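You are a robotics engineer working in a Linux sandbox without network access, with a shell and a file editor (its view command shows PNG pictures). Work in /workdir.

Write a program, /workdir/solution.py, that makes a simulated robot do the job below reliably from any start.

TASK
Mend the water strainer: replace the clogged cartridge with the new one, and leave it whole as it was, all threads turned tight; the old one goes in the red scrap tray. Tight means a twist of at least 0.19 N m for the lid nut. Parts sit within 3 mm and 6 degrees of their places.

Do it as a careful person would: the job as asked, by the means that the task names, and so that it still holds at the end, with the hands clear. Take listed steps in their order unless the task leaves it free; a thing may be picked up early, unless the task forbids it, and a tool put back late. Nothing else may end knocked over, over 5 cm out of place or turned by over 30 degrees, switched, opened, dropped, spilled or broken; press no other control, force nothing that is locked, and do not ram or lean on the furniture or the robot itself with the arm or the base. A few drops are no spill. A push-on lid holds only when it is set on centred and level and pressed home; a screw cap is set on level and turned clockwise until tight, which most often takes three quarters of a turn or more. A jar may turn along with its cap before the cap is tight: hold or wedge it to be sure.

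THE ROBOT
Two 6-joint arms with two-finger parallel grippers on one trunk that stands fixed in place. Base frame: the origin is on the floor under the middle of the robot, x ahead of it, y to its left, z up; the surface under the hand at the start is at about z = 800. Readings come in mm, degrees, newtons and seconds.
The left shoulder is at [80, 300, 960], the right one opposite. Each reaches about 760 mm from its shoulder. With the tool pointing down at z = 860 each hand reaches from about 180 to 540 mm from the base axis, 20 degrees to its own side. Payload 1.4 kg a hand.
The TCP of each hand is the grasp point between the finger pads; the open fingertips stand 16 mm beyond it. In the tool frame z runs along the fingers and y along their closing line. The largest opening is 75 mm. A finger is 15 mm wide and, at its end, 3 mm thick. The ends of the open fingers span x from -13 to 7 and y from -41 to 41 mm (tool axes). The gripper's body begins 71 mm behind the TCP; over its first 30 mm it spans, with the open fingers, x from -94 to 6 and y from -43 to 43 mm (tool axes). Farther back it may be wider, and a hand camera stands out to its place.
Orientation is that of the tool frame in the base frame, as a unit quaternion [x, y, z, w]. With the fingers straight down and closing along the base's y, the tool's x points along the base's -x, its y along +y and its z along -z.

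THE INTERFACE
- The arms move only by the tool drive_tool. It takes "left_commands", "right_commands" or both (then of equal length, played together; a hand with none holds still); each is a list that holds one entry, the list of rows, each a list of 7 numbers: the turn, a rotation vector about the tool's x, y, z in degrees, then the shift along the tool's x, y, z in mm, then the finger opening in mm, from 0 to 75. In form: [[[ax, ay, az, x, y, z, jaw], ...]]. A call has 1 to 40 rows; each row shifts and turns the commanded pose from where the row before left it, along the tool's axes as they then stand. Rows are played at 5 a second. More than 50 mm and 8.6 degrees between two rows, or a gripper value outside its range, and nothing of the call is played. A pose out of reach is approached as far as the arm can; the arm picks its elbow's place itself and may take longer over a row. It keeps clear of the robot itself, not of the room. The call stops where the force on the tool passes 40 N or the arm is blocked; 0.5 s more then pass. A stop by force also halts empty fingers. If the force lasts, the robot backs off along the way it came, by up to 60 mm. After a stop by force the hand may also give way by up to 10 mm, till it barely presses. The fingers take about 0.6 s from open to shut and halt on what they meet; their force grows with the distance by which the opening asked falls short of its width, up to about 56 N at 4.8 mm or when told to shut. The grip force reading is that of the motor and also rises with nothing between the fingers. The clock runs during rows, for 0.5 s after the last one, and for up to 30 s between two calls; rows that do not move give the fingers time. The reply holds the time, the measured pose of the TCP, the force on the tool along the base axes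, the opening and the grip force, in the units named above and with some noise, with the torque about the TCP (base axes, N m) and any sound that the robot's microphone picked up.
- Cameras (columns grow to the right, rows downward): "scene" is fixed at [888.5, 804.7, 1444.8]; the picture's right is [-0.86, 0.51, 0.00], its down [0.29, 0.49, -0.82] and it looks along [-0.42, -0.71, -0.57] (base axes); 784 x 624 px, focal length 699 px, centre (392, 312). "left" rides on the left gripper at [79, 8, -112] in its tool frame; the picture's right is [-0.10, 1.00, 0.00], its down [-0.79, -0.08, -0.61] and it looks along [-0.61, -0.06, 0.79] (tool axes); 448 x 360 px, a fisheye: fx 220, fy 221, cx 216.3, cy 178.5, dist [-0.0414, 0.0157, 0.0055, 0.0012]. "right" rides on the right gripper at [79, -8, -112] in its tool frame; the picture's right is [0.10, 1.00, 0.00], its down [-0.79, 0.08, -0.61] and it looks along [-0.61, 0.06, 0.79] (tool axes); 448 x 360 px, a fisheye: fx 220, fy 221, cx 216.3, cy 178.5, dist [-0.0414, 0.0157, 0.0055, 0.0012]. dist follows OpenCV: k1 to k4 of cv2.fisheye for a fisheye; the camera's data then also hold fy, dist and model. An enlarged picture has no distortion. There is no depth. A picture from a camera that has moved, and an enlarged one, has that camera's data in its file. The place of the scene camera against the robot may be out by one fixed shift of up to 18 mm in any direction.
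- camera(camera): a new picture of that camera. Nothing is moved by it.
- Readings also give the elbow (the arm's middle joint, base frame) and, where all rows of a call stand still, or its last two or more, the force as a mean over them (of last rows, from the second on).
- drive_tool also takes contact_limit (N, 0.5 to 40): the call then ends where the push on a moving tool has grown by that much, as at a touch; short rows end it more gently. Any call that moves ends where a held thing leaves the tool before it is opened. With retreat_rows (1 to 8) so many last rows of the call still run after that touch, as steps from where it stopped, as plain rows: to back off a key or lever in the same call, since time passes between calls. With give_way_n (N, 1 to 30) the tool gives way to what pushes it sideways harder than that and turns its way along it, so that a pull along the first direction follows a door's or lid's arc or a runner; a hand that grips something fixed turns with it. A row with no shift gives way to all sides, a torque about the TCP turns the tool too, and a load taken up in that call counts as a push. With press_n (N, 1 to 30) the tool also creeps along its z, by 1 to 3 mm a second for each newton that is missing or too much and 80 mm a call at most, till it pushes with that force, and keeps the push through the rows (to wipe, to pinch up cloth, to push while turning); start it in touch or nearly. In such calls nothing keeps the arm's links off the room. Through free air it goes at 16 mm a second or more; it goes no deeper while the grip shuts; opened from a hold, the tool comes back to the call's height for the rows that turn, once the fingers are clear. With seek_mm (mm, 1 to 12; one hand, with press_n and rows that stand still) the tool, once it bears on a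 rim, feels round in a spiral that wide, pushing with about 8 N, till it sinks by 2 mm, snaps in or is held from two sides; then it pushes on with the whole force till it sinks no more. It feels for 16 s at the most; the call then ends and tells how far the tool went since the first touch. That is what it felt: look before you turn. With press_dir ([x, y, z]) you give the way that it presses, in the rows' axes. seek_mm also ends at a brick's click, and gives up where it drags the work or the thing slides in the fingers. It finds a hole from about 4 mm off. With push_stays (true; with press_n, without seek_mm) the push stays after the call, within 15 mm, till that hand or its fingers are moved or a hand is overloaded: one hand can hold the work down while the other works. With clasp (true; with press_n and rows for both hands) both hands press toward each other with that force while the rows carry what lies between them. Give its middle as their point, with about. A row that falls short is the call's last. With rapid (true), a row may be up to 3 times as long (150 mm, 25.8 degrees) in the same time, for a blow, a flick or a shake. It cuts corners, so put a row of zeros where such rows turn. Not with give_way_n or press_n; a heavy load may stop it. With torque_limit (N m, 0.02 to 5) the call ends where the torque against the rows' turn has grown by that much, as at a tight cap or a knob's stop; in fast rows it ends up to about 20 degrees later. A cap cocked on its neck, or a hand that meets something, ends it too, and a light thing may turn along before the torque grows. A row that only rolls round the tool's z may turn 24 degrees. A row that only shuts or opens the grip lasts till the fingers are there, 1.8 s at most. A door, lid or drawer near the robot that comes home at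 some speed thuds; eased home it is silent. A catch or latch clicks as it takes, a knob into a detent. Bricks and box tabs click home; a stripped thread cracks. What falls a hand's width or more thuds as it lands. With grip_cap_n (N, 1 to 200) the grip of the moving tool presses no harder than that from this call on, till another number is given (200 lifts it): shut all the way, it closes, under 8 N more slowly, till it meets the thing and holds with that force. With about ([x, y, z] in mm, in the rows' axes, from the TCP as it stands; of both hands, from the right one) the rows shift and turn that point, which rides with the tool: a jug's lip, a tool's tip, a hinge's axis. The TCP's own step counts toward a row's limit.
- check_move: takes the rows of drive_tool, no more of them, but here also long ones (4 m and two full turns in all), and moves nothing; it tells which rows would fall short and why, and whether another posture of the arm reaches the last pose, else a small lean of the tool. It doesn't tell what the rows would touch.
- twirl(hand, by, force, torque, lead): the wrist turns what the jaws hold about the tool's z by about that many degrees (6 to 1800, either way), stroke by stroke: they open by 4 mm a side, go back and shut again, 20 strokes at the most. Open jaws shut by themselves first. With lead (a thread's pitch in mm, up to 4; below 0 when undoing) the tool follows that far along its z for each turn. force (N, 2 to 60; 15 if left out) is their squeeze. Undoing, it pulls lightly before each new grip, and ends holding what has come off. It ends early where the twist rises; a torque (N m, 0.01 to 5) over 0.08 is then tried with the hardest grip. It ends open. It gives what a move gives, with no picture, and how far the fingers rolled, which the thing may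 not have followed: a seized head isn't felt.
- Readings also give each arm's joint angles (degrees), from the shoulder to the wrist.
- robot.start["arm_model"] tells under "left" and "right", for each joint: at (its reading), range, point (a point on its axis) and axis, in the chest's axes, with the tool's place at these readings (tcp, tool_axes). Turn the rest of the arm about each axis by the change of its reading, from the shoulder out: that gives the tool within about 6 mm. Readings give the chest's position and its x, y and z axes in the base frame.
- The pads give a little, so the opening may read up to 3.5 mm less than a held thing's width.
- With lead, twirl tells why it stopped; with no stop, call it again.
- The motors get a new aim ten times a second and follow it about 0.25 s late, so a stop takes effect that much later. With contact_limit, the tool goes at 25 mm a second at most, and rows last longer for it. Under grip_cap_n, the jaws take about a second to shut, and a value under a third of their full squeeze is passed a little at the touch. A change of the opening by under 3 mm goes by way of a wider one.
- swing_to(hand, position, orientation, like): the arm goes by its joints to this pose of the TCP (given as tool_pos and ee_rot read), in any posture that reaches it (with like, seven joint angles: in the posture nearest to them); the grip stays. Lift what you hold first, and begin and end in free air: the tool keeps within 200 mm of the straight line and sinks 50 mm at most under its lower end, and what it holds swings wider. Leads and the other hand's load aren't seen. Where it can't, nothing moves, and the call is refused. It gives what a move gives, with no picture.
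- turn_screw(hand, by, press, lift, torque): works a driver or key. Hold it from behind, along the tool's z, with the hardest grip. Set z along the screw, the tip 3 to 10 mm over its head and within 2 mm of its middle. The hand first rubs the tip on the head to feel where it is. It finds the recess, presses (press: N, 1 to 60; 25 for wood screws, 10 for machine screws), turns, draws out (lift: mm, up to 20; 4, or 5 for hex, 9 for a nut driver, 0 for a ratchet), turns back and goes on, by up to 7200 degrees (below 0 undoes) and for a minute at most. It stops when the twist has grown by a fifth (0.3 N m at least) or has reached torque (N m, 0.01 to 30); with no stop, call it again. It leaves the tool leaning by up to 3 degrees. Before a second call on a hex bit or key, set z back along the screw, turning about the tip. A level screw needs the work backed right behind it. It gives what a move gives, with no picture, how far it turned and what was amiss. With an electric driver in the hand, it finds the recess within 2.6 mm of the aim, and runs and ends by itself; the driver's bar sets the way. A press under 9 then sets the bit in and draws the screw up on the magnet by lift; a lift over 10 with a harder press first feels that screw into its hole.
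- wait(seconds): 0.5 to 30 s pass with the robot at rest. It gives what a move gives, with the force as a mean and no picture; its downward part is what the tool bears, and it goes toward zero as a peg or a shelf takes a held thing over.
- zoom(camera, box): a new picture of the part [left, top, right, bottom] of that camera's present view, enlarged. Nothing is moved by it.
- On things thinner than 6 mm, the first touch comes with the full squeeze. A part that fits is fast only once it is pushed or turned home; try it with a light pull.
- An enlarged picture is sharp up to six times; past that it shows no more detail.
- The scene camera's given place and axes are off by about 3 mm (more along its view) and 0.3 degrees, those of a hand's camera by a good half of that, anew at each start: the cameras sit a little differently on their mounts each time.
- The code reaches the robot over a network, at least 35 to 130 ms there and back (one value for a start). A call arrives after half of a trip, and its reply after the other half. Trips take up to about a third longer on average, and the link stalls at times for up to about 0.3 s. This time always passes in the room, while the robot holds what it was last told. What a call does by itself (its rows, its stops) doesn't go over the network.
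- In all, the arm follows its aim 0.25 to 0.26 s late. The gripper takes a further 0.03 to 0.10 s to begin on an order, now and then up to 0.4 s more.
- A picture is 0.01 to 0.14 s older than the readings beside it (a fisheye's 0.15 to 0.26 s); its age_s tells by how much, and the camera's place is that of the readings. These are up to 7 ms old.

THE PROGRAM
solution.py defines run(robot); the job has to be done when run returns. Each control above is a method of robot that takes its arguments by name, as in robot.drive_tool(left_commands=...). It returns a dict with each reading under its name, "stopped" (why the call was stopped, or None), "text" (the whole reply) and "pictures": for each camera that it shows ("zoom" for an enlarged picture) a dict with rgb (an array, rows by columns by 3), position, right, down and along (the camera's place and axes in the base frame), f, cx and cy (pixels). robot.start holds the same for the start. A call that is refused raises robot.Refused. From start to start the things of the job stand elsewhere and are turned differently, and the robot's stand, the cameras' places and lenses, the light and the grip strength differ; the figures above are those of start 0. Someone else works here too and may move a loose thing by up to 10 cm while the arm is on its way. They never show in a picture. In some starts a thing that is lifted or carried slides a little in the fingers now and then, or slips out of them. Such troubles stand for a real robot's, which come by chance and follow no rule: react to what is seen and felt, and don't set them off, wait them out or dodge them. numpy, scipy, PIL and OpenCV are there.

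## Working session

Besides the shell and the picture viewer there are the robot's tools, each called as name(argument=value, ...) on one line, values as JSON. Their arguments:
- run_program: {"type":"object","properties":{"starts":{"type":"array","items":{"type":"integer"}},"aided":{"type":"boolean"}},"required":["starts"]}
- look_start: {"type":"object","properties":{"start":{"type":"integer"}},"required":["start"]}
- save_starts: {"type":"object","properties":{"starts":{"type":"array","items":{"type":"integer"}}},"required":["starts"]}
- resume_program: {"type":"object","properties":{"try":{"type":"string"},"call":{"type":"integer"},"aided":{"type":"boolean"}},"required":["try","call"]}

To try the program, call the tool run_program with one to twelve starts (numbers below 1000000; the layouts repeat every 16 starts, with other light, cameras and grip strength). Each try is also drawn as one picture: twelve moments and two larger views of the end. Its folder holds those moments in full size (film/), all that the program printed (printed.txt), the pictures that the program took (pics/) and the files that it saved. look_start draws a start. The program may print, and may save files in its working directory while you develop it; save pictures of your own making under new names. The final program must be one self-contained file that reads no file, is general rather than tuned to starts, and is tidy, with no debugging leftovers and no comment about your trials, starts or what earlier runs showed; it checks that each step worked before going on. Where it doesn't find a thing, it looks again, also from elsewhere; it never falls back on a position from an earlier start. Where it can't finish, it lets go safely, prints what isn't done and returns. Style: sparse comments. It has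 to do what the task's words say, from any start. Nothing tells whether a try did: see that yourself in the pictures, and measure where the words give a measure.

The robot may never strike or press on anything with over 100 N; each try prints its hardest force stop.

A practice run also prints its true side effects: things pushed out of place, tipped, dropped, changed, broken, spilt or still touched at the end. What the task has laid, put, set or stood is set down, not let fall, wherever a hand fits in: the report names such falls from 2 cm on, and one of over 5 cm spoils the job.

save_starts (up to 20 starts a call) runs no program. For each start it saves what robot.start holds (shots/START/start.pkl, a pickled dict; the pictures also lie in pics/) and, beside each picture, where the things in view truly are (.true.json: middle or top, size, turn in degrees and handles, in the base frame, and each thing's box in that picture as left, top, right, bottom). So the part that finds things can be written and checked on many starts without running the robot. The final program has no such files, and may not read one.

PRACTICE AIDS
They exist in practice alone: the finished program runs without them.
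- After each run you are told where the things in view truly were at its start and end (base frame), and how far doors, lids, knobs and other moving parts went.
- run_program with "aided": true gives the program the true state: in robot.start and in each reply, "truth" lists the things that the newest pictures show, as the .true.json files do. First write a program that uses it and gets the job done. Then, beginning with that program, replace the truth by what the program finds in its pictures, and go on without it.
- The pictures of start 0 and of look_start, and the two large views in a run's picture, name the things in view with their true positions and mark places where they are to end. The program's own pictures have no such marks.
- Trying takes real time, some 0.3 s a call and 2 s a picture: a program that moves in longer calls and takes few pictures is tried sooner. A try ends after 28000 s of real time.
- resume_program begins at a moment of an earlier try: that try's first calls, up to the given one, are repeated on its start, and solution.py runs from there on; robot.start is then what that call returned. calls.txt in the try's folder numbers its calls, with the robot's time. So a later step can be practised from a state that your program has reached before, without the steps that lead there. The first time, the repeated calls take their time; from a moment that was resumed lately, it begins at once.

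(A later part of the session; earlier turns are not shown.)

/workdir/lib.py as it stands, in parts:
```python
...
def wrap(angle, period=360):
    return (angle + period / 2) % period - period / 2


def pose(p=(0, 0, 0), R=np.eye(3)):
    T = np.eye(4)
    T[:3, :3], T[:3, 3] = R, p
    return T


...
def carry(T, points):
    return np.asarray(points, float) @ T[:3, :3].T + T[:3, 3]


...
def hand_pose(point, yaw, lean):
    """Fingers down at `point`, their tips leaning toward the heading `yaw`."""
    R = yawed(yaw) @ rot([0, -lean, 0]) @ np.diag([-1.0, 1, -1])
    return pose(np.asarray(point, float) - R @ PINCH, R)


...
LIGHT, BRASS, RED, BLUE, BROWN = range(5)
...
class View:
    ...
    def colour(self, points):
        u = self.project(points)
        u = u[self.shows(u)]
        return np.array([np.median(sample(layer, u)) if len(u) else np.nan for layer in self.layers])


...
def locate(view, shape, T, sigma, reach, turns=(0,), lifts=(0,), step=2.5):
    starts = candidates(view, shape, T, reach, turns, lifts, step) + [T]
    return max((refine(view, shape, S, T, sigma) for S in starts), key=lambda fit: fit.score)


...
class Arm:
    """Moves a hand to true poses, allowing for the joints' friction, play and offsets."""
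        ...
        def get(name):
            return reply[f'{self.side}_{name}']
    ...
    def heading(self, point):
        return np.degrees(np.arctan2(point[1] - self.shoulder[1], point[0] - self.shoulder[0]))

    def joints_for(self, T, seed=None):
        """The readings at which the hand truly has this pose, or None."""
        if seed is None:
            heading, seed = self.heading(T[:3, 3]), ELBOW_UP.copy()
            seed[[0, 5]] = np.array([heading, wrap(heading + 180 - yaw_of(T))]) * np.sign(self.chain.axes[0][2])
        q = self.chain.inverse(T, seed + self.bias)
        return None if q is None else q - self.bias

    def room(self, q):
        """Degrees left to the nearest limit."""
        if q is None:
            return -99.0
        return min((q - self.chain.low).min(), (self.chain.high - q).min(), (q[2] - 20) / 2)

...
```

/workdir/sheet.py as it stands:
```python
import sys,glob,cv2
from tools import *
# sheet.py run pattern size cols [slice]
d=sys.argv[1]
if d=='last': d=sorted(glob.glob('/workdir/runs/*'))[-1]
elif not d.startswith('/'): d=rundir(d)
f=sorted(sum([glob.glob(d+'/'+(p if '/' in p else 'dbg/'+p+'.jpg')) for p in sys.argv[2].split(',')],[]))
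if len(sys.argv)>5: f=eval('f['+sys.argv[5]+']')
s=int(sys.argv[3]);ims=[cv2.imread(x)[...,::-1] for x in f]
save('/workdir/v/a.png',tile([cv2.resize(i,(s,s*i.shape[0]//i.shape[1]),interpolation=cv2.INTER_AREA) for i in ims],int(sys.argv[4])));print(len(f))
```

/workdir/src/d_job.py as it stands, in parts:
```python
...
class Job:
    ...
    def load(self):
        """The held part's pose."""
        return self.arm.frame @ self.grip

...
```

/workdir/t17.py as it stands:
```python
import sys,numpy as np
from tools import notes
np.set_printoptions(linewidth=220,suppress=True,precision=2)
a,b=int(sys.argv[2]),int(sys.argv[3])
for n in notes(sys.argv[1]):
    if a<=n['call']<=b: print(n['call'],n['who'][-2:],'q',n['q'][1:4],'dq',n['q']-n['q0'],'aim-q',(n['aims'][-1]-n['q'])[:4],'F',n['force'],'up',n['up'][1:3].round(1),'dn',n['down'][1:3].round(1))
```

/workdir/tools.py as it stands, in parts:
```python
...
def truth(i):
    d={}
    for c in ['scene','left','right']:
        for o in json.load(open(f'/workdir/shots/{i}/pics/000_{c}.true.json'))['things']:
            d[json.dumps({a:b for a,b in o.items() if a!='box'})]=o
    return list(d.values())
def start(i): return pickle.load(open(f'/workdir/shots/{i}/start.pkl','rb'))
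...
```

```bash
cd /workdir && awk -F'[][|]' '$2>=238 && $2<=310' runs/017_start12/out.txt | cut -c1-170 | head -90
```

```text
[239|441]    sight 0.96 [-0.2 -0.4 -1.4  0.1  0.1  0.1] [-0.2  0.9  0.3] [ 462.1   12.7 -125.9]
[239|441] dipped -9.1 [ 0.1  0.1 32.9] [-4.4 -3.6 -0.6] artridge [470, 17, 860] y-141 t2 | artridge [405, 195, 829] y-96 t0 | lid nut [320, 127, 808] y-150 t0 | lid nut [
[241|444]    sight 0.86 [ 1.3  1.1 -1.8 -0.   0.3  0.1] [-0.2  1.   0.3] [ 462.    12.6 -125.9]
[241|444] lowered -0.7 [ 0.3 -0.   7.3] [5.3 4.1 2.2]
[245|448]    sight 0.83 [-1.2 -1.7 -0.4 -0.2  0.5 -0. ] [-0.2  0.9 -0. ] [ 462.3   12.8 -125.8]
[245|448]    seated the new cartridge [66.8  0.5  0.2 -0.3  0. ]
[245|448] artridge [469, 17, 833] y-142 t0 | ner body [470, 17, 830] y-124 t0
[245|448] ===== put the lid back
[245|448] choose right 15 12.2 4
[247|452]    examine the lid 0.86 [-4.9 -2.5 -2.  -0.   0.4 -1. ] [373.4  68.2 798. ]
[249|455]    examine the lid 0.78 [ 1.8 -0.2 -0.7 -0.1  0.3 -0. ] [375.2  68.  799.3]
[251|457]    examine the lid 0.82 [-0.  -0.4 -2.2 -0.1  0.4  0. ] [375.1  67.6 797.8]
[251|457]    settle [-1.2  0.3 -4.3]
[254|461]    examine the lid 0.81 [-0.2  0.  -2.2 -0.1  0.4 -0.1] [374.9  67.6 797.8]
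[254|461]    settle [-0.4  1.5  0.6]
[255|463] grasp the lid 43.7 [-1.  -1.3  0.5]
[258|468]    sight 0.94 [ 1.5  2.5  2.  -0.2 -1.3  0.2] [-0.2  0.9 -0.2] [ 462.2   12.8 -125.9]
[259|468]    held the lid 0.89 [0.3 0.1 0.3 0.1 0.2 0.4] tilt 1.1 43.7 1
[259|468] TROUBLE Trouble('a pose is out of reach') route:598 < move:650 < insert:1312 < fit_lid:1541
[261|468] seek 0.93 [462.5  13.2 799.7] -125.5 0.9 ner body [470, 17, 830] y-124 t0
[262|474]    SLOW 4 5.4 [ 40.5  58.1  32.1  77.2 105.6  71. ]
[263|474]    sight 0.92 [-1.1 -1.1 -0.5 -0.5 -0.4  0.1] [-0.5  0.9  0.3] [ 462.    13.5 -125.6]
[264|474]    held the lid 0.89 [ 0.5  0.7  0.6  0.1 -0.1 -0. ] tilt 1.9 43.7 1
[266|476]    MOVING [ 0.  -0.   2.3] [  -0.9   -0.6   -0.2   79.    -7.8 -112.4]
[266|476]    sight 0.88 [ 9.8  7.2  6.   0.4 -0.9 -0.2] [-0.5  1.   0.4] [ 461.3   12.7 -125.6]
[266|476]    gate [ 9.8  7.2  6.   0.4 -0.9 -0.2] 198.98359298542144
[266|476]    servo 5.2 [-22.1 -18.2  -0.9]
[267|479]    nudge [62.3  2.6  9.9] [-1.2  9.3 -4.   6.6  1.   1.1] [16.5  9.4  8.5] [-10.   -7.3  -8.7]
[268|479]    sight 0.86 [-4.3 -3.1 -2.3 -0.9  0.8  0.2] [-0.5  1.   0.4] [ 467.4   18.  -125.7]
[268|479]    gate [-4.3 -3.1 -2.3 -0.9  0.7  0.2] 38.338271177861365
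[268|479]    servo 0.8 [-24.2 -18.8  -0.4]
[273|487]    sight 0.83 [ 2.7 -0.8  0.5 -0.6 -0.1 -0.4] [-0.5  1.   0.4] [ 465.4   17.2 -125.4]
[273|487]    servo 2.2 [-24.5 -19.1  -0.6]
[274|490]    nudge [68.6  0.   7.1] [ 0.4 -3.5  6.1 -2.2 -3.7  7. ] [16.5  9.4  8.5] [-10.   -7.3  -8.7]
[275|490]    MOVING [0.5 0.5 2.8] [  -0.9   -0.6   -0.2   79.    -7.8 -112.4]
[275|490]    sight 0.83 [-3.  -1.4 -1.9 -0.7  0.6 -0. ] [-0.5  1.   0.3] [ 465.1   19.1 -125.5]
[275|490]    servo 4.9 [-26.1 -19.6   0. ]
[276|492]    nudge [71.1 -2.   0. ] [ 0.7  0.4 -0.7  6.2 -0.6 -1.3] [16.5  9.4  8.5] [-10.   -9.8  -8.7]
[277|492]    MOVING [-0.3 -0.4 -1.2] [  -0.9   -0.6   -0.    79.1   -7.8 -112.3]
[277|492]    sight 0.88 [ 3.8  2.6  3.2  0.3 -0.7 -0.3] [-0.5  1.   0.4] [ 465.9   19.5 -125.4]
[277|492]    gate [ 3.8  2.6  3.2  0.3 -0.7 -0.3] 31.737481194362086
[277|492]    servo 1.1 [-21.7 -16.7  -0.3]
[281|498]    sight 0.82 [-0.8 -0.2 -1.6 -0.1  0.1  0.3] [-0.5  1.   0.4] [ 467.2   20.8 -125.8]
[281|498]    servo 21.1 [-25.7 -18.7  -0.3]
[283|501]    sight 0.87 [-0.1 -1.9 -1.7 -0.1 -0.3  0. ] [-0.5  1.   0.4] [ 467.5   20.8 -125.6]
[283|501]    servo 0.9 [-22.7 -17.7  -0.3]
[286|505]    sight 0.84 [ 1.2  1.3  1.9  0.  -0.3  0.1] [-0.5  1.   0.4] [ 466.5   20.  -125.2]
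[286|505]    servo 10.7 [-23.2 -18.2  -0.4]
[287|508]    nudge [63.5  0.   5.6] [  0.1 -10.   28.1   0.8  -2.7   6. ] [16.5  9.4  8.4] [-10.   -9.8  -8.7]
[288|508]    MOVING [0.3 0.  1.6] [  -0.9   -0.6   -0.1   79.    -7.8 -112.4]
[288|508]    sight 0.89 [-1.9 -0.3  0.4  0.   0.   0. ] [-0.5  1.   0.4] [ 465.8   20.8 -124.9]
[288|508]    servo 5.9 [-18.7 -14.    0.1]
[289|510]    nudge [49.3 -1.6  0. ] [  0.1   6.6  -4.7 -15.5  -3.3  -1.7] [16.5  9.4  8.4] [-10.   -9.1  -8.7]
[290|510]    MOVING [0.4 0.3 2.2] [  -0.9   -0.6   -0.2   79.    -7.8 -112.5]
[290|510]    sight 0.83 [-1.8 -0.9 -0.1 -0.3  0.4 -0.1] [-0.5  1.1  0.3] [ 465.7   20.6 -125.1]
[290|510]    servo 4.1 [-24.8 -20.1   0. ]
[291|512]    nudge [69.4  4.1  0. ] [ 0.1 -0.2  9.6 -0.7  1.3 -0.7] [16.5 11.9  8.4] [-10.   -9.1  -8.7]
[292|512]    sight 0.82 [-1.8 -0.8 -1.  -0.2  0.4 -0. ] [-0.5  1.1  0.4] [ 465.7   20.7 -124.8]
[292|512]    servo 0.9 [-24.3 -19.1   0. ]
[297|522]    sight 0.85 [ 3.8  1.2  1.3  0.3 -0.6  0. ] [-0.5  1.1  0.4] [ 465.6   20.6 -124.9]
[297|522]    servo 21.0 [-23.  -17.2  -0.4]
[302|531]    sight 0.84 [ 0.8  1.4 -2.8 -0.2  0.5 -0.2] [-0.5  1.1  0.4] [ 466.3   18.8 -124.8]
[302|531] dipped 1.6 [27.9 15.2 62.6] [-0.5  0.1  3.6] iner lid [494, 33, 874] y-120 t7 | lid nut [329, -50, 808] y-136 t0 | lid nut [320, 127, 808] y-150 t0 | lid nut [3
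[302|531] TROUBLE Trouble('a pose is out of reach') route:598 < move:650 < insert:1343 < fit_lid:1541
[304|532]    MOVING [-0.   0.2 -2.6] [  -0.9   -0.6   -0.2   79.    -7.8 -112.5]
[305|532]    MOVING [-0.9 -0.8 -2.1] [  -0.9   -0.6   -0.2   79.    -7.8 -112.5]
[305|532] seek 0.84 [447.5   0.  778.7] -124.8 4.5 ner body [470, 17, 830] y-124 t0
[305|532]    gate [-21.5 -16.8 -21.3  -2.6   3.7   0. ] 100.64983512219064
[306|537]    SLOW 6 4.9 [ 40.5  58.8  33.4  78.7 105.9  71.4]
[307|537]    sight 0.94 [12.2 11.5 18.6  2.  -2.6 -0.5] [-0.5  1.1  0.4] [ 463.3   11.  -125. ]
[307|537]    gate [12.2 11.5 18.6  2.  -2.6 -0.5] 312.171324241551
[310|541]    sight 0.93 [ 0.4  0.1  2.2  0.4 -0.7  0.3] [-0.5  1.1  0.4] [ 465.5   13.6 -125.5]
```

```bash
cd /workdir && grep -E "seated|TROUBLE|STOP|dipped|lowered|pressed|set |spot" runs/017_start12/out.txt | cut -c1-170 | tail -32; grep -h "seated the lid" runs/017*/out.txt | cut -c1-100
```

```text
[99|195]    seated a nut 0.80 [ 0.2 -0.3 -2.1  0.2  0.1  0. ] 0
[101|198]    seated a nut 0.70 [-0.1 -0.1 -1.4  0.1 -0.1  0. ] 0
[103|202]    seated a nut 0.69 [ 0.1 -0.2  0.1  0.1  0.   0. ] 0
[165|334] spot a nut [317.5 125. ] -125 44
[170|345] set [317.2 128.5 798.2] [317.5 125.  800. ] [0.7 0.4 2.3]
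[183|361] spot the lid [380.  65.] -125 56
[187|368] set [378.   70.4 799.3] [380.  65. 800.] [ 0.6 -0.  -0.2]
[207|397] set [400.9 196.9 803.5] [399.  196.1 803. ] [0.4 0.8 1.5]
[239|441] dipped -9.1 [ 0.1  0.1 32.9] [-4.4 -3.6 -0.6] artridge [470, 17, 860] y-141 t2 | artridge [405, 195, 829] y-96 t0 | lid nut [320, 127, 808] y-150 t0 | lid nut [
[241|444] lowered -0.7 [ 0.3 -0.   7.3] [5.3 4.1 2.2]
[245|448]    seated the new cartridge [66.8  0.5  0.2 -0.3  0. ]
[259|468] TROUBLE Trouble('a pose is out of reach') route:598 < move:650 < insert:1312 < fit_lid:1541
[302|531] dipped 1.6 [27.9 15.2 62.6] [-0.5  0.1  3.6] iner lid [494, 33, 874] y-120 t7 | lid nut [329, -50, 808] y-136 t0 | lid nut [320, 127, 808] y-150 t0 | lid nut [3
[302|531] TROUBLE Trouble('a pose is out of reach') route:598 < move:650 < insert:1343 < fit_lid:1541
[346|590] dipped -0.8 [-4.1 -2.6 60.2] [2.7 3.7 7.7] iner lid [465, 15, 873] y-121 t0 | lid nut [329, -50, 808] y-136 t0 | lid nut [320, 127, 808] y-150 t0 | lid nut [329
[381|634] dipped -2.7 [-1.2 -1.8 58.3] [-4.5 -4.2 -0. ] iner lid [467, 16, 873] y-123 t1 | lid nut [329, -50, 808] y-136 t0 | lid nut [320, 127, 808] y-150 t0 | lid nut [
[381|634] TROUBLE Trouble('a pose is out of reach') route:598 < move:650 < insert:1343 < fit_lid:1541
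[384|637] spot the lid [372.5  50. ] -108 55
[388|646] set [367.8  48.5 798. ] [372.5  50.  800. ] [-0.3  0.9 -0.2]
[442|718] dipped -2.0 [-2.3 -2.1 59. ] [-2.2 -1.3  2.4] iner lid [466, 15, 873] y-124 t1 | lid nut [329, -50, 808] y-136 t0 | lid nut [320, 127, 808] y-150 t0 | lid nut [
[442|718] TROUBLE Trouble('a pose is out of reach') route:598 < move:650 < insert:1343 < fit_lid:1541
[486|777] dipped 1.0 [19.9 12.5 62. ] [1.4 1.6 6.5] iner lid [487, 30, 873] y-124 t5 | lid nut [329, -50, 808] y-136 t0 | lid nut [320, 127, 808] y-150 t0 | lid nut [329,
[486|777] TROUBLE Trouble('a pose is out of reach') route:598 < move:650 < insert:1343 < fit_lid:1541
[489|779] spot the lid [372.5  50. ] -107 53
[493|788] set [372.7  47.1 797.3] [372.5  50.  800. ] [ 0.1  0.1 -2.9]
[529|842] STOP stopped in row 11 (right hand): the force on the tool passed its limit at 40 N (the readings are from after the stop); the commanded pose is now the measur
[529|842] TROUBLE Trouble('a move was stopped') play:625 < drive:638 < dip:674 < insert:1322 < fit_lid:1541
[567|888] dipped -0.3 [ 0.1  1.4 60.7] [-2.7 -2.7  1.4] iner lid [469, 20, 874] y-124 t1 | lid nut [329, -50, 808] y-136 t0 | lid nut [320, 127, 808] y-150 t0 | lid nut [
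[598|925] dipped -10.4 [-0.7 -0.4 50.6] [-2.  -3.6 -4.7] iner lid [469, 17, 863] y-124 t1 | lid nut [329, -50, 808] y-136 t0 | lid nut [320, 127, 808] y-150 t0 | lid nut 
[600|927] lowered 0.3 [-0.3 -0.2 42.3] [ 6.   6.3 -0.7]
[604|931]    seated the lid 0.63 [-0.4 -0.5 -6.4 -0.3  0.6 -0. ] 0
[604|931] TROUBLE Trouble('the lid is not down on the strainer') fit_lid:1543
[326|516]    seated the lid 0.72 [-0.5  0.4 -1.3 -0.1  0.5  0.1] 0
[604|931]    seated the lid 0.63 [-0.4 -0.5 -6.4 -0.3  0.6 -0. ] 0
[323|517]    seated the lid 0.74 [-0.2  0.3 -1.2  0.2  0.2  0. ] 0
[250|443]    seated the lid 0.77 [-0.5 -0.7 -1.1 -0.1  0.2 -0.2] 0
[274|458]    seated the lid 0.66 [-0.7  0.4 -3.   0.2  0.  -0. ] 0
[258|443]    seated the lid 0.68 [-0.5 -0.5 -1.6 -0.1 -0.2  0. ] 0
[244|416]    seated the lid 0.75 [-0.8 -0.3 -2.7 -0.1  0.   0.1] 0
[282|501]    seated the lid 0.74 [-0.5 -0.2 -1.7 -0.1  0.2 -0.1] 0
[272|469]    seated the lid 0.73 [-0.4 -0.5 -2.6 -0.2  0.2 -0.1] 0
[266|483]    seated the lid 0.67 [-0.7 -0.1 -2.  -0.1 -0.2 -0.1] 0
[393|656]    seated the lid 0.79 [-0.1  0.7 -0.3  0.2  0.2  0.1] 0
[267|481]    seated the lid 0.80 [-0.3 -0.5 -1.7  0.   0.1  0.1] 0
```

```bash
cd /workdir && awk -F'[][|]' '$2>=515 && $2<=530' runs/017_start12/out.txt | cut -c1-170 ; python3 t17.py 017_start12 520 529; grep -E "^\[(20[5-9]|21[0-9]|22[0-9]|23[0-4])\|" runs/017_start23/out.txt | cut -c1-190
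```

```text
[516|818]    sight 0.83 [ 5.6  1.4 -0.9 -0.2  0.2 -0.2] [-0.4  1.1  0.8] [ 474.8    4.7 -125.1]
[516|818]    gate [ 5.6  1.4 -0.9 -0.2  0.2 -0.2] 45.559229699944495
[516|818]    servo -1.0 [-28.3 -14.7  -0.1]
[521|826]    sight 0.85 [-0.4 -2.1  1.6 -0.4  0.  -0.1] [-0.4  1.1  0.8] [ 480.7    6.6 -125.2]
[521|826]    servo 12.4 [-27.4 -14.7  -0.4]
[522|829]    nudge [ 68.2 -15.5   8.7] [ -0.6  35.1 -41.6  30.1 -17.2   7.9] [16.5 12.2  6.6] [-14.2  -6.8 -10.1]
[523|829]    MOVING [-1.  -0.9 -3.5] [  -0.9   -0.7   -0.1   79.    -7.8 -112.4]
[523|829]    sight 0.84 [-1.8 -0.8  0.6 -0.1  0.1  0.1] [-0.4  1.1  0.8] [ 476.2   13.8 -124.4]
[523|829]    servo -1.6 [-23.2 -16.4   0.3]
[528|838]    MOVING [-0.5 -0.5 -2.3] [  -0.9   -0.7   -0.    79.    -7.8 -112.3]
[528|838]    sight 0.82 [-4.  -2.7 -3.5 -0.3  0.3  0.2] [-0.4  1.1  0.8] [ 488.    -3.  -126.8]
[528|838]    servo 27.2 [-24.4 -18.2   0. ]
[529|842] STOP stopped in row 11 (right hand): the force on the tool passed its limit at 40 N (the readings are from after the stop); the commanded pose is now the measur
[529|842] TROUBLE Trouble('a move was stopped') play:625 < drive:638 < dip:674 < insert:1322 < fit_lid:1541
520 ['dip', 'drive'] q [62.09 25.26 72.66] dq [ 0.03 -1.49  0.73 -0.28  0.05 -0.09] aim-q [-0.01 -3.47 -2.55  0.52] F [-13.12 -11.34 -12.1 ] up [1.4 1.2] dn [-2.2 -1.2]
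522 ['insert', 'nudge'] q [65.6  21.1  75.68] dq [-0.06  3.51 -4.16  3.01 -1.72  0.79] aim-q [ 0.08 -5.08  1.68  4.12] F [ -8.1  -6.6 -11.6] up [1.4 1.2] dn [-2.2 -1.2]
524 ['dip', 'drive'] q [66.63 18.28 76.22] dq [ 0.03  1.03 -2.81  0.54  0.17 -0.12] aim-q [-0.01 -5.11  4.44 -0.52] F [ 0.78  0.36 -6.2 ] up [1.4 1.2] dn [-1.9 -1.2]
525 ['dip', 'drive'] q [63.24 24.76 72.55] dq [ 0.06 -3.4   6.48 -3.67  0.05 -0.01] aim-q [-0.04 -0.62 -2.05  3.68] F [-12.34 -11.27  -4.94] up [1.4 1.2] dn [-1.9 -1.2]
526 ['dip', 'drive'] q [62.91 26.   72.09] dq [-0.08 -0.33  1.23 -0.46  0.26 -0.2 ] aim-q [ 0.1  -3.81 -3.3   0.46] F [-15.19 -13.58 -13.09] up [1.4 1.2] dn [-1.9 -1.2]
527 ['dip', 'drive'] q [65.4 15.6 78.5] dq [  0.06   2.49 -10.4    6.41   0.09  -0.  ] aim-q [-0.04 -7.26  7.1  -6.41] F [-0.15 -0.23 -7.18] up [1.4 1.2] dn [-1.9 -1.2]
[205|385]    examine the new cartridge 0.77 [ 0.5  1.4  3.5 -0.1 -0.3  0. ] [ 457.6 -202.6  805.5]
[205|385]    settle [ 3.   0.5 -0.5]
[206|387]    nudge [-7.   0.9  0. ] [-1.1 -0.7 -0.9 -5.4 -0.6 -1.1] [8.7 9.8 4.7] [-6.8 -5.4 -6.4]
[207|387]    examine the new cartridge 0.77 [-0.8 -0.1  3.4 -0.2 -0.3  0. ] [ 456.8 -202.7  805.4]
[207|387]    settle [-0.1 -0.1 -1.1]
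[208|389] grasp the new cartridge 30.3 [2.5 0.3 1.4]
[211|395]    sight 0.66 [-18.2   5.1 -11.    1.1 -12.2   0.5] [ 0.6 -0.8 -0.2] [457.9   9.4 -71.1]
[211|395]    gate [-18.2   5.1 -11.    1.2 -12.2   0.2] 471.18380809172277
[213|397]    sight 0.91 [-6.6 -6.2 -4.1 -0.7  9.8  2. ] [ 0.6 -0.8 -0.2] [370.  -11.7 -73.2]
[213|397]    gate [-6.6 -6.2 -4.1 -0.8  9.8  1.9] 173.41978567226883
[215|400]    sight 0.92 [-2.2  1.1  1.7 -0.3  1.4  0.2] [ 0.6 -0.8 -0.3] [403.8  -0.5 -71.1]
[216|400]    held the new cartridge 0.95 [-0.3 -0.1  0.6  0.2 -0.4  0. ] tilt 0.8 30.3 1
[218|403]    sight 0.91 [ 0.7  0.4  0.3 -0.3  0.8  0. ] [ 0.6 -0.9 -0.5] [413.6   1.8 -72.5]
[218|403]    servo 3.9 [3.4 3.1]
[219|405]    nudge [-8.9  0.   0. ] [ -0.3  -1.2   0.8 -10.8   0.3   0.2] [12.   8.7  4.7] [-4.6 -6.2 -7.1]
[220|405]    sight 0.91 [-0.5 -0.  -0.5 -0.2  0.6 -0. ] [ 0.6 -0.9 -0.5] [411.4   8.7 -71.6]
[220|405]    servo 4.8 [-0.5 -0.1]
[223|409]    sight 0.90 [ 0.   0.6 -0.1 -0.1  0.3  0.1] [ 0.6 -0.9 -0.5] [411.7   9.3 -71.2]
[223|409] dipped -8.3 [ 0.4  0.4 33.7] [ 0.4 -0.2  1.8] artridge [432, 11, 859] y-44 t1 | artridge [406, 194, 829] y-43 t0 | lid nut [312, 109, 808] y-91 t0 | lid nut [380, -127, 808] y-90 t
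[225|412]    sight 0.90 [ 1.1  0.6 -0.5 -0.   0.2  0.1] [ 0.6 -0.8 -0.5] [410.9  10.9 -70.9]
[225|412] lowered -1.1 [0.1 0.5 6.9] [0.4 0.8 4.9]
[229|417]    sight 0.91 [-1.7 -1.3  0.5 -0.2  0.4  0.1] [ 0.5 -0.9 -0.7] [414.8   3.7 -71.4]
[229|417]    seated the new cartridge [65.4  0.6  0.3 -0.5  0. ]
[229|417] artridge [432, 11, 833] y-44 t0 | ner body [432, 11, 830] y-70 t0
[229|417] ===== put the lid back
[229|417] choose right 10 16.8 4
[231|419]    examine the lid 0.24 [ 9.6  4.5 -0.  -0.1  0.1  2.4] [352.1  -8.6 800. ]
[233|419]    examine the lid 0.89 [ 1.7  0.   1.7 -0.5  0.5 -4. ] [294.3 -13.1 801.7]
[233|419] FOUND the lid [294.3 -13.1 801.7] -70 iner lid [319, -12, 812] y-71 t0 | lid nut [380, -127, 808] y-90 t0 | lid nut [312, 109, 808] y-91 t0 | lid nut [380, -127, 808] y-90 t0
[233|419] choose right 10 16.8 4
[234|424]    SLOW 5 4.9 [48.2 24.4 92.  51.4 93.4 31. ]
```

```bash
cd /workdir && grep -E "^\[(28[0-9]|29[0-7]|38[3-9])\|" runs/017_start23/out.txt | cut -c1-150; ls runs/017_start23/dbg | grep -E "_(211|213|28[45]|38[67])_s.jpg"; python3 sheet.py 017_start23 '*_211_s,*_213_s,*_284_s,*_285_s,*_386_s,*_387_s' 560 3
```

```text
[280|483]    examine a nut 0.73 [ 0.2 -0.3  0.2  0.2  0.1  0. ] [336.4 108.1 800.2]
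[280|483]    settle [-0.7 -0.6 -0.8]
[281|485] grasp a nut 23.2 [ 1.3  0.7 -0.2]
[284|489]    sight 0.13 [-15.7 -14.5  12.1  -0.2  -1.4   0.8] [ 0.7 -0.   0.8] [407.1  15.2 -68.9]
[285|489]    sight 0.14 [-14.9 -15.8  12.1  -0.2  -1.7   0.7] [ 0.7 -0.   0.8] [407.1  15.2 -68.9]
[285|489] TROUBLE Trouble('the strainer is not where it was') sight:1023 < hover:1029 < insert:1309 < screw_on:1422 < <lambda>:886
[287|489] seek 0.43 [409.4 213.4 785.1] -92.4 6.3 ner body [432, 11, 830] y-70 t0
[288|489] seek 0.32 [409.5  33.  787.7] 17.4 2.3 ner body [432, 11, 830] y-70 t0
[289|498]    SLOW 10 9.5 [ 53.8  -7.4 108.2  67.1 101.1  32.1]
[291|498] seek 0.28 [439.6 168.  812.6] -1.2 6.5 ner body [432, 11, 830] y-70 t0
[292|498] seek 0.43 [414.   33.2 791.2] 18.4 1.2 ner body [432, 11, 830] y-70 t0
[293|506]    SLOW 7 7.5 [58.7 11.9 91.1 64.5 99.3 26.8]
[295|506] seek 0.91 [461.9   7.6 796.4] -71.7 1.4 ner body [432, 11, 830] y-70 t0
[296|512]    SLOW 11 5.9 [31.8 41.6 64.3 69.2 89.9 -0.3]
[297|512]    sight 0.89 [-1.3  1.9 -1.2  0.4 -0.   0.3] [ 0.7 -0.1  0.7] [457.6   6.6 -71.7]
[383|672] grasp a nut 23.5 [ 1.6 -0.4 -0.3]
[386|677]    sight 0.15 [ 9.   4.7 10.9 -0.6  0.5  1.6] [ 0.3 -0.8 -1.6] [455.1   8.4 -71.1]
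[387|677]    sight 0.50 [-38.5 -10.4  -1.    1.3   0.7   2.4] [ 0.3 -0.8 -1.6] [455.1   8.4 -71.1]
[387|677] TROUBLE Trouble('the strainer is not where it was') sight:1023 < hover:1029 < insert:1309 < screw_on:1422 < <lambda>:887
[389|677] seek 0.44 [380.4 238.4 788.9] -5.3 2.8 ner body [432, 11, 830] y-70 t0
083_211_s.jpg
084_213_s.jpg
117_284_s.jpg
118_285_s.jpg
156_386_s.jpg
157_387_s.jpg
6
```

View /workdir/v/a.png

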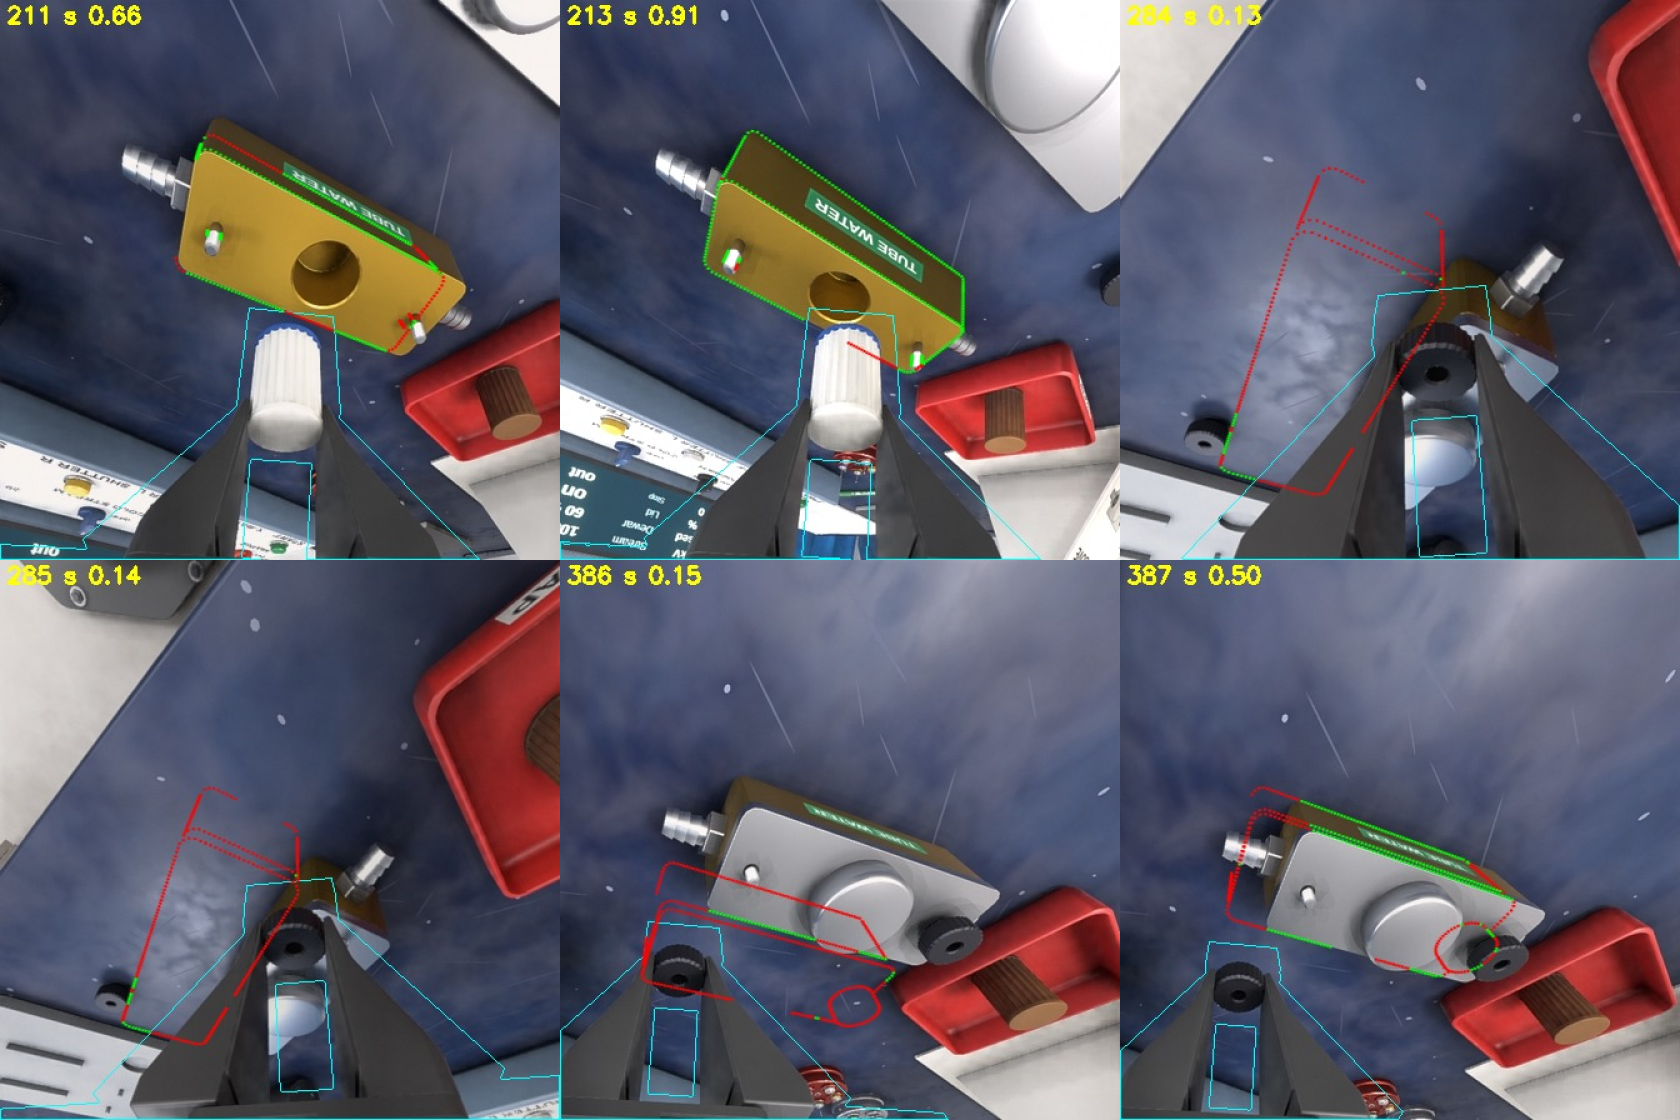

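```bash
cd /workdir && cat > t27.py <<'E'
import re,glob,sys,numpy as np
np.set_printoptions(linewidth=220,suppress=True,precision=0)
for d in sorted(glob.glob('runs/%s_*'%sys.argv[1])):
    true=None;out=[];last=None;arm='r'
    for l in open(d+'/out.txt'):
        m=re.search(r'ner body \[(\d+), (-?\d+), \d+\] y(-?\d+)',l)
        if m and true is None: true=np.array(m.groups(),float)
        m=re.search(r'sight .*\[([^\]]*)\]$',l.strip())
        if m: last=np.array(m[1].split(),float)
        if '=====' in l and last is not None: out.append(last)
    print(d[5:],*['%d,%d,%d'%tuple(np.round(o-true)) for o in out+[last]])
E
python3 t27.py 017;  python3 t27.py 016
```

```text
017_start11 -9,8,1 -9,0,0 -8,0,0 -9,0,0 -9,0,0 -10,0,0 -10,0,0 -10,1,-1 -9,1,1
017_start12 -11,10,0 -17,9,0 -2,1,-1 -3,2,-1 -4,2,-1 -8,-4,-2 -11,5,1
017_start13 -13,5,2 5,3,1 4,2,0 3,2,0 3,2,0 3,2,0 3,2,0 3,2,0 4,1,0
017_start14 -10,6,1 -17,1,1 -16,3,1 -16,2,1 -7,-2,0 -10,-4,0 -10,-5,0 -10,-4,0 -10,-4,0
017_start15 -6,7,2 13,1,-1 15,0,0 15,0,0 14,0,0 13,0,0 13,0,0 12,1,0 15,0,-1
017_start16 -3,1,1 3,0,0 4,0,-1 4,0,-1 -7,-1,0 -3,2,0 -3,1,0 -8,-4,0
017_start17 -8,10,-2 -12,1,0 -12,2,0 -12,1,0 -7,-5,0 -11,-7,-1 -11,-7,-1 -10,-6,-1 -8,-5,-1
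017_start21 -6,10,1 -6,0,0 -7,0,0 -6,0,0 -7,0,0 -11,1,0 -11,2,0 -11,1,0 -10,1,1
017_start23 -4,1,-2 -6,2,0 24,0,-1 26,-1,-1 26,-2,-1 -17,-7,-1 -24,4,1 24,-3,-1 -18,2,1
017_start3 3,-1,1 10,1,-1 1,-2,-1 6,3,-1 5,3,0 4,2,-1 4,2,-1 2,-2,0
017_start6 -5,10,2 -1,1,0 -13,1,-1 -12,1,-1 -13,1,-1 -6,7,1 -7,9,1 -7,9,1 -6,8,2
017_start9 -2,1,0 -1,2,0 -2,1,0 -2,0,0 -6,4,0 -7,0,0 -7,-1,0 -7,-1,0 -8,-4,0
016_start1 -4,12,-2 -10,2,0 -10,2,-1 -11,1,0 -10,-2,0 -13,-4,-1 -13,-4,-1 -12,-2,-1 -12,-3,-1
016_start10 5,22,2 -2,-2,0 -2,-2,0 -2,-2,0 -3,-1,0 -3,-1,0 -4,-1,0 -4,-1,0 -4,-1,0
016_start11 -8,7,1 -1,0,1 -10,2,0 -9,0,0 -9,0,0 -10,1,0 -10,1,0
016_start12 -11,10,0 -17,9,0 -2,1,-1 -4,2,-1 -6,2,-1 -10,-3,-2 -10,-3,-2
016_start13 -12,6,2 5,2,1 5,1,0 4,2,0
016_start2 -1,6,0 -4,2,0 -8,3,-2 -5,3,-1 -7,5,-1 -7,5,-1 -7,5,0 -8,6,0 -8,6,0
016_start3 4,-1,1 9,0,-1 2,-2,-1 5,2,-1 5,2,-1 4,2,-1 4,2,-1
016_start4 -6,8,1 -3,0,-1 -4,0,0 -4,0,-1 -4,0,-1 -5,0,-1 -5,0,-1 -5,0,-1 -7,-1,-1
016_start5 -4,10,1 -6,-1,0 -7,1,0 -8,1,0 -8,2,0 -10,2,0 -10,2,0 -10,2,0 -4,0,2
016_start6 -5,10,2 -1,1,0 -10,0,-1 -12,2,-1
016_start8 0,0,2 3,0,0 -3,0,0 -6,0,0 -6,1,0 -6,1,0 -7,1,-1 -7,1,0 -4,3,0
016_start9 -2,1,0 0,2,0 -1,1,0 -3,0,-1 -7,3,0 -7,1,0 -7,1,0
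```

```bash
cd /workdir && cat > t28.py <<'E'
import sys,glob,pickle
last=None
for f in sorted(glob.glob('runs/%s/dbg/*.pkl'%sys.argv[1])):
    d,_,T=pickle.load(open(f,'rb'))
    o=T.get(sys.argv[2])
    if o is not None:
        s=(list(o['centre']),o['yaw'])
        if s!=last: print(f.split('/')[-1],s); last=s
E
python3 t28.py 017_start12 'scrap tray'; grep -E "survey|spot|examine the tray|set " runs/017_start12/out.txt | cut -c1-200 | head; python3 sheet.py 017_start12 '*_16[3-9]_*,*_17[0-3]_*' 420 4
```

```text
001_4_over.pkl ([399.0, 200.0, 815.0], -95.0)
063_175_ex.pkl ([403.0, 204.0, 815.0], -95.0)
[16|26]    examine the tray 0.83 [ 0.2  7.6  4.3  0.2 -0.1 -3.7] [393.  228.5 804.3]
[21|33] survey [393.  228.5 804.3] [ 470.  -248.6  813.9] [ 456.6   26.2 -123.7] rap tray [399, 200, 815] y-95 t0 | artridge [477, -264, 825] y-174 t0 | ner body [470, 17, 830] y-124 t0
[21|33] spot the lid [367.5  70. ] -124 56
[81|164] spot a nut [315. -35.] -124 44
[85|172] set [312.5 -36.8 800.3] [315. -35. 800.] [-0.7  0.6  3.8]
[165|334] spot a nut [317.5 125. ] -125 44
[170|345] set [317.2 128.5 798.2] [317.5 125.  800. ] [0.7 0.4 2.3]
[183|361] spot the lid [380.  65.] -125 56
[187|368] set [378.   70.4 799.3] [380.  65. 800.] [ 0.6 -0.  -0.2]
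[205|393]    examine the tray 0.84 [  5.9 -20.4  -4.3   0.4  -0.1  -2.6] [399.  208.1 795.7]
3
```

View /workdir/v/a.png

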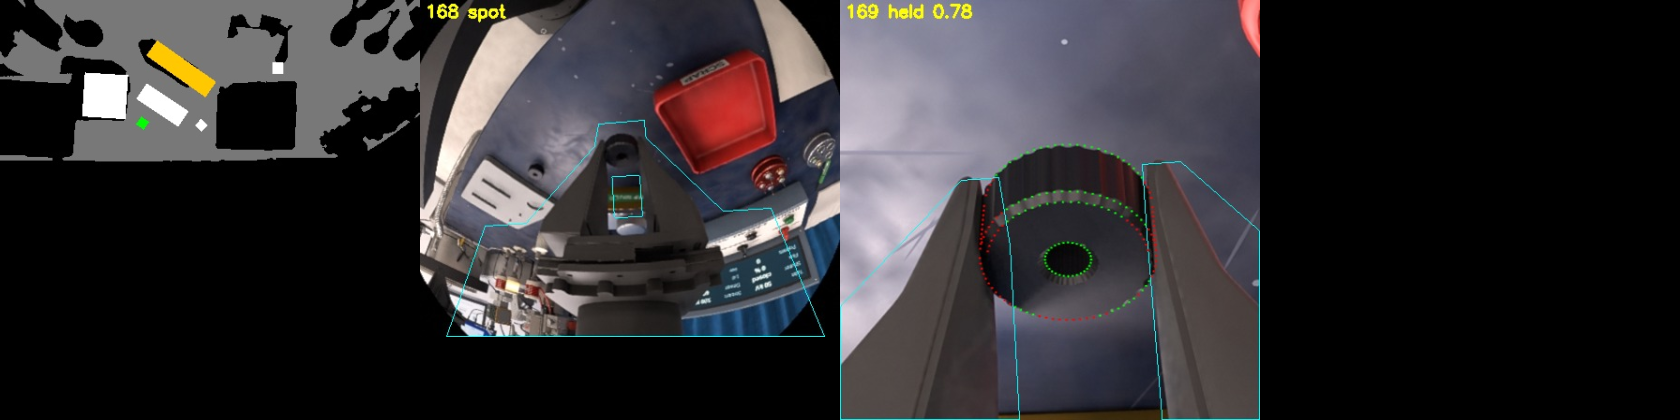

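```bash
cd /workdir && cat > t29.py <<'E'
import re,glob,sys,numpy as np
for key in ('fit the new','put the lid','screw on'):
    rows=[]
    for d in sorted(glob.glob('runs/%s_*'%sys.argv[1])):
        step='';seq=[]
        for l in list(open(d+'/out.txt'))+['===== ']:
            if '=====' in l:
                if seq: rows.append(d.split('start')[1]+':'+' '.join(seq[:6]))
                step=l;seq=[]
            m=re.search(r'\] (dipped|lowered|pressed) (\S+)',l)
            if m and key in step: seq.append(m[1][0]+m[2])
    print(key,' | '.join(rows))
E
python3 t29.py '01[67]'; cat > t30.py <<'E'
from tools import *
from lib import *
import glob,re
for d in sorted(glob.glob('runs/017_*')):
    L=open(d+'/out.txt').read()
    m=re.search(r'\[(\d+)\|\d+\] +seated the lid \S+ \[(.*?)\]',L)
    c=re.findall(r'\[(\d+)\|\d+\] +seated the new',L)
    pos=load(d[5:],'*_%s_s'%m[1])[-1];neg=load(d[5:],'*_%s_s'%c[-1])[-1]
    out=[]
    for v in (pos,neg):
        S=v.Ts[0];T=S@pose([0,0,42]);T=pose(T[:3,3],T[:3,:3])
        f=locate(v,lid_shape,T,(.7,.7,.7,.5,.5,.5),1,step=1)
        col=v.colour(carry(T,[[x,y,8] for x in(-45,-35,35,45) for y in(-12,0,12)]))
        out+=['%.2f dz %.1f brass %.2f'%(f.score,f.T[2,3]-T[2,3],col[BRASS])]
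    print(d[5:],*out)
E
python3 t30.py
```

```text
fit the new 1:d-10.4 l0.1 | 10:d-8.4 l-0.9 | 11:d-8.2 l-1.5 | 12:d-6.7 l-1.3 | 2:d-6.2 l-1.1 | 3:d-8.3 l-0.3 | 4:d-7.3 l-0.3 | 5:d-13.5 l-0.0 | 8:d-9.4 l-1.2 | 9:d-7.5 l-0.2 | 11:d-9.2 l-2.8 | 12:d-9.1 l-0.7 | 13:d-7.5 l-0.8 | 14:d-12.2 l-0.8 | 15:d-10.8 l-0.3 | 16:d-9.0 l-0.4 | 17:d-9.4 l0.4 | 21:d-10.4 l0.7 | 23:d-8.3 l-1.1 | 3:d-10.8 l-0.4 | 6:d-1.4 d-2.8 d-0.6 d-10.6 l-0.7 | 9:d-13.0 l0.1
put the lid 1:d-11.3 l1.2 | 10:d-8.3 l0.3 | 2:d-9.5 l0.6 | 4:d-8.7 l0.1 | 5:d-11.5 l7.4 p6.6 d-12.3 l1.4 | 8:d-10.4 l7.6 p-0.5 | 11:d2.3 d-9.9 l-0.0 | 12:d1.6 d-0.8 d-2.7 d-2.0 d1.0 d-0.3 | 13:d-7.6 l-1.0 | 14:d-9.7 l-0.1 | 15:d-9.1 l6.9 p6.6 d-8.6 l2.5 p-0.8 | 16:d-10.0 l0.2 | 17:d-10.0 l-0.7 | 21:d-12.4 l1.4 | 23:d-7.1 l-0.4 | 3:d-9.4 l1.4 | 6:d-9.8 l6.8 p6.2 d-9.8 l7.2 p-0.8 | 9:d-11.7 l7.5 p6.4 d-11.0 l3.4 p-1.6
screw on 1:d-2.6 d-3.0 d-8.4 l-1.4 | 1:d-8.0 l-1.0 | 10:d-6.9 l0.1 | 10:d-6.0 l1.0 | 2:d-6.5 l0.5 | 2:d-7.6 l-0.6 | 4:d-7.1 l-0.1 | 4:d-7.9 l-0.9 | 5:d-8.2 l-1.2 | 5:d-6.9 l0.1 | 8:d-6.0 l1.0 | 8:d-7.4 l-0.4 | 11:d-5.7 l1.3 | 11:d-0.5 d1.8 d14.0 d6.7 | 13:d-5.2 l1.8 | 13:d-0.2 d-0.5 d-5.2 l1.8 | 14:d-6.4 l0.6 | 14:d-7.1 l-0.1 | 15:d-6.5 l0.5 | 15:d-7.6 l-0.6 | 16:d-1.3 d-1.8 d-2.2 d-2.6 d-2.4 d-2.6 | 17:d-6.6 l0.4 | 17:d-8.4 l-1.4 | 21:d-7.4 l-0.4 | 21:d-6.0 l1.0 | 23:d-6.4 l0.6 | 23:d-5.8 l1.2 | 3:d-1.3 d-1.9 d-2.0 d-1.9 d-2.1 d-1.0 | 6:d-6.3 l0.7 | 6:d-6.5 l0.5 | 9:d-7.7 l-0.7 | 9:d-0.9 d-1.3 d-1.8 d-1.7 d-1.5 d-1.7
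017_start11 0.72 dz -0.1 brass -0.14 0.29 dz -0.2 brass 1.06
017_start12 0.77 dz -0.0 brass -0.10 0.27 dz 0.0 brass 1.30
017_start13 0.73 dz -0.1 brass -0.01 0.09 dz -0.0 brass 0.84
017_start14 0.78 dz -0.1 brass -0.03 0.39 dz -0.2 brass 1.30
017_start15 0.77 dz -0.1 brass -0.09 0.15 dz -0.5 brass 1.17
017_start16 0.72 dz 0.0 brass -0.03 0.09 dz -0.5 brass 1.32
017_start17 0.79 dz -0.1 brass -0.09 0.04 dz 0.0 brass 1.26
017_start21 0.75 dz -0.0 brass -0.04 0.08 dz -0.1 brass 1.28
017_start23 0.76 dz -0.1 brass -0.15 0.07 dz -0.2 brass 1.21
017_start3 0.68 dz -0.0 brass -0.13 0.39 dz -0.5 brass 1.29
017_start6 0.78 dz -0.0 brass -0.03 0.38 dz -0.2 brass 1.34
017_start9 0.81 dz -0.1 brass -0.00 0.04 dz 0.0 brass 1.31
```

```bash
cd /workdir && cat > t31.py <<'E'
from lib import *
from tools import start,truth
class R: pass
for s in range(16):
    r=R(); r.start=start(s)
    b=[o for o in truth(s) if o['name']=='strainer body'][0]
    c=np.array(b['centre'] if 'centre' in b else b['middle'],float); y=b['yaw'] if 'yaw' in b else b['turn']
    out=[]
    for side in ('right','left'):
        a=Arm(r,side); h=a.heading(c); yaw=h+wrap(y+90-h,180)
        rooms=[min(a.room(a.joints_for(hand_pose([c[0],c[1],z],yaw,lean))) for z in (860,890)) for lean in (10,15,20,25,30)]
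        out.append('%s roll %4d'%(side[0],yaw-h)+' '.join('%4d'%k for k in rooms))
    print(s,*out,sep='   ')
E
python3 t31.py
```

```text
0   r roll  -18  34   39   42   45   48   l roll   64 -99  -99    5   10   13
1   r roll   -3  22   27   31   35   39   l roll   72 -99  -99  -99    1    5
2   r roll  -71  12   15   18   21   23   l roll    5   2   14   20   26   30
3   r roll  -33  18   23   27   30   34   l roll   40 -99  -99    9   15   20
4   r roll  -34  22   26   30   33   36   l roll   36 -99  -99  -99  -99    4
5   r roll  -58 -99  -99  -99  -99    0   l roll   15  25   29   33   37   40
6   r roll  -59  10   15   18   21   24   l roll   18  17   22   27   31   35
7   r roll  -19  11   18   23   28   32   l roll   57  14   19   22   25   27
8   r roll  -22  12   19   24   28   32   l roll   54  12   17   20   23   26
9   r roll   13  23   28   32   36   39   l roll  -76  23   24   25   26   27
10   r roll  -59 -99  -99  -99  -99  -99   l roll   11  24   28   32   36   40
11   r roll   -2   9   17   23   28   32   l roll   79  20   21   22   23   23
12   r roll  -71 -99  -99  -99    3    7   l roll    0   3   14   21   26   31
13   r roll  -72 -99  -99  -99  -99  -99   l roll   -1  17   22   27   32   36
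14   r roll  -61  21   25   28   30   32   l roll   26  26   30   33   37   40
15   r roll  -25 -99    0   13   19   24   l roll   55  28   32   36   39   41
```

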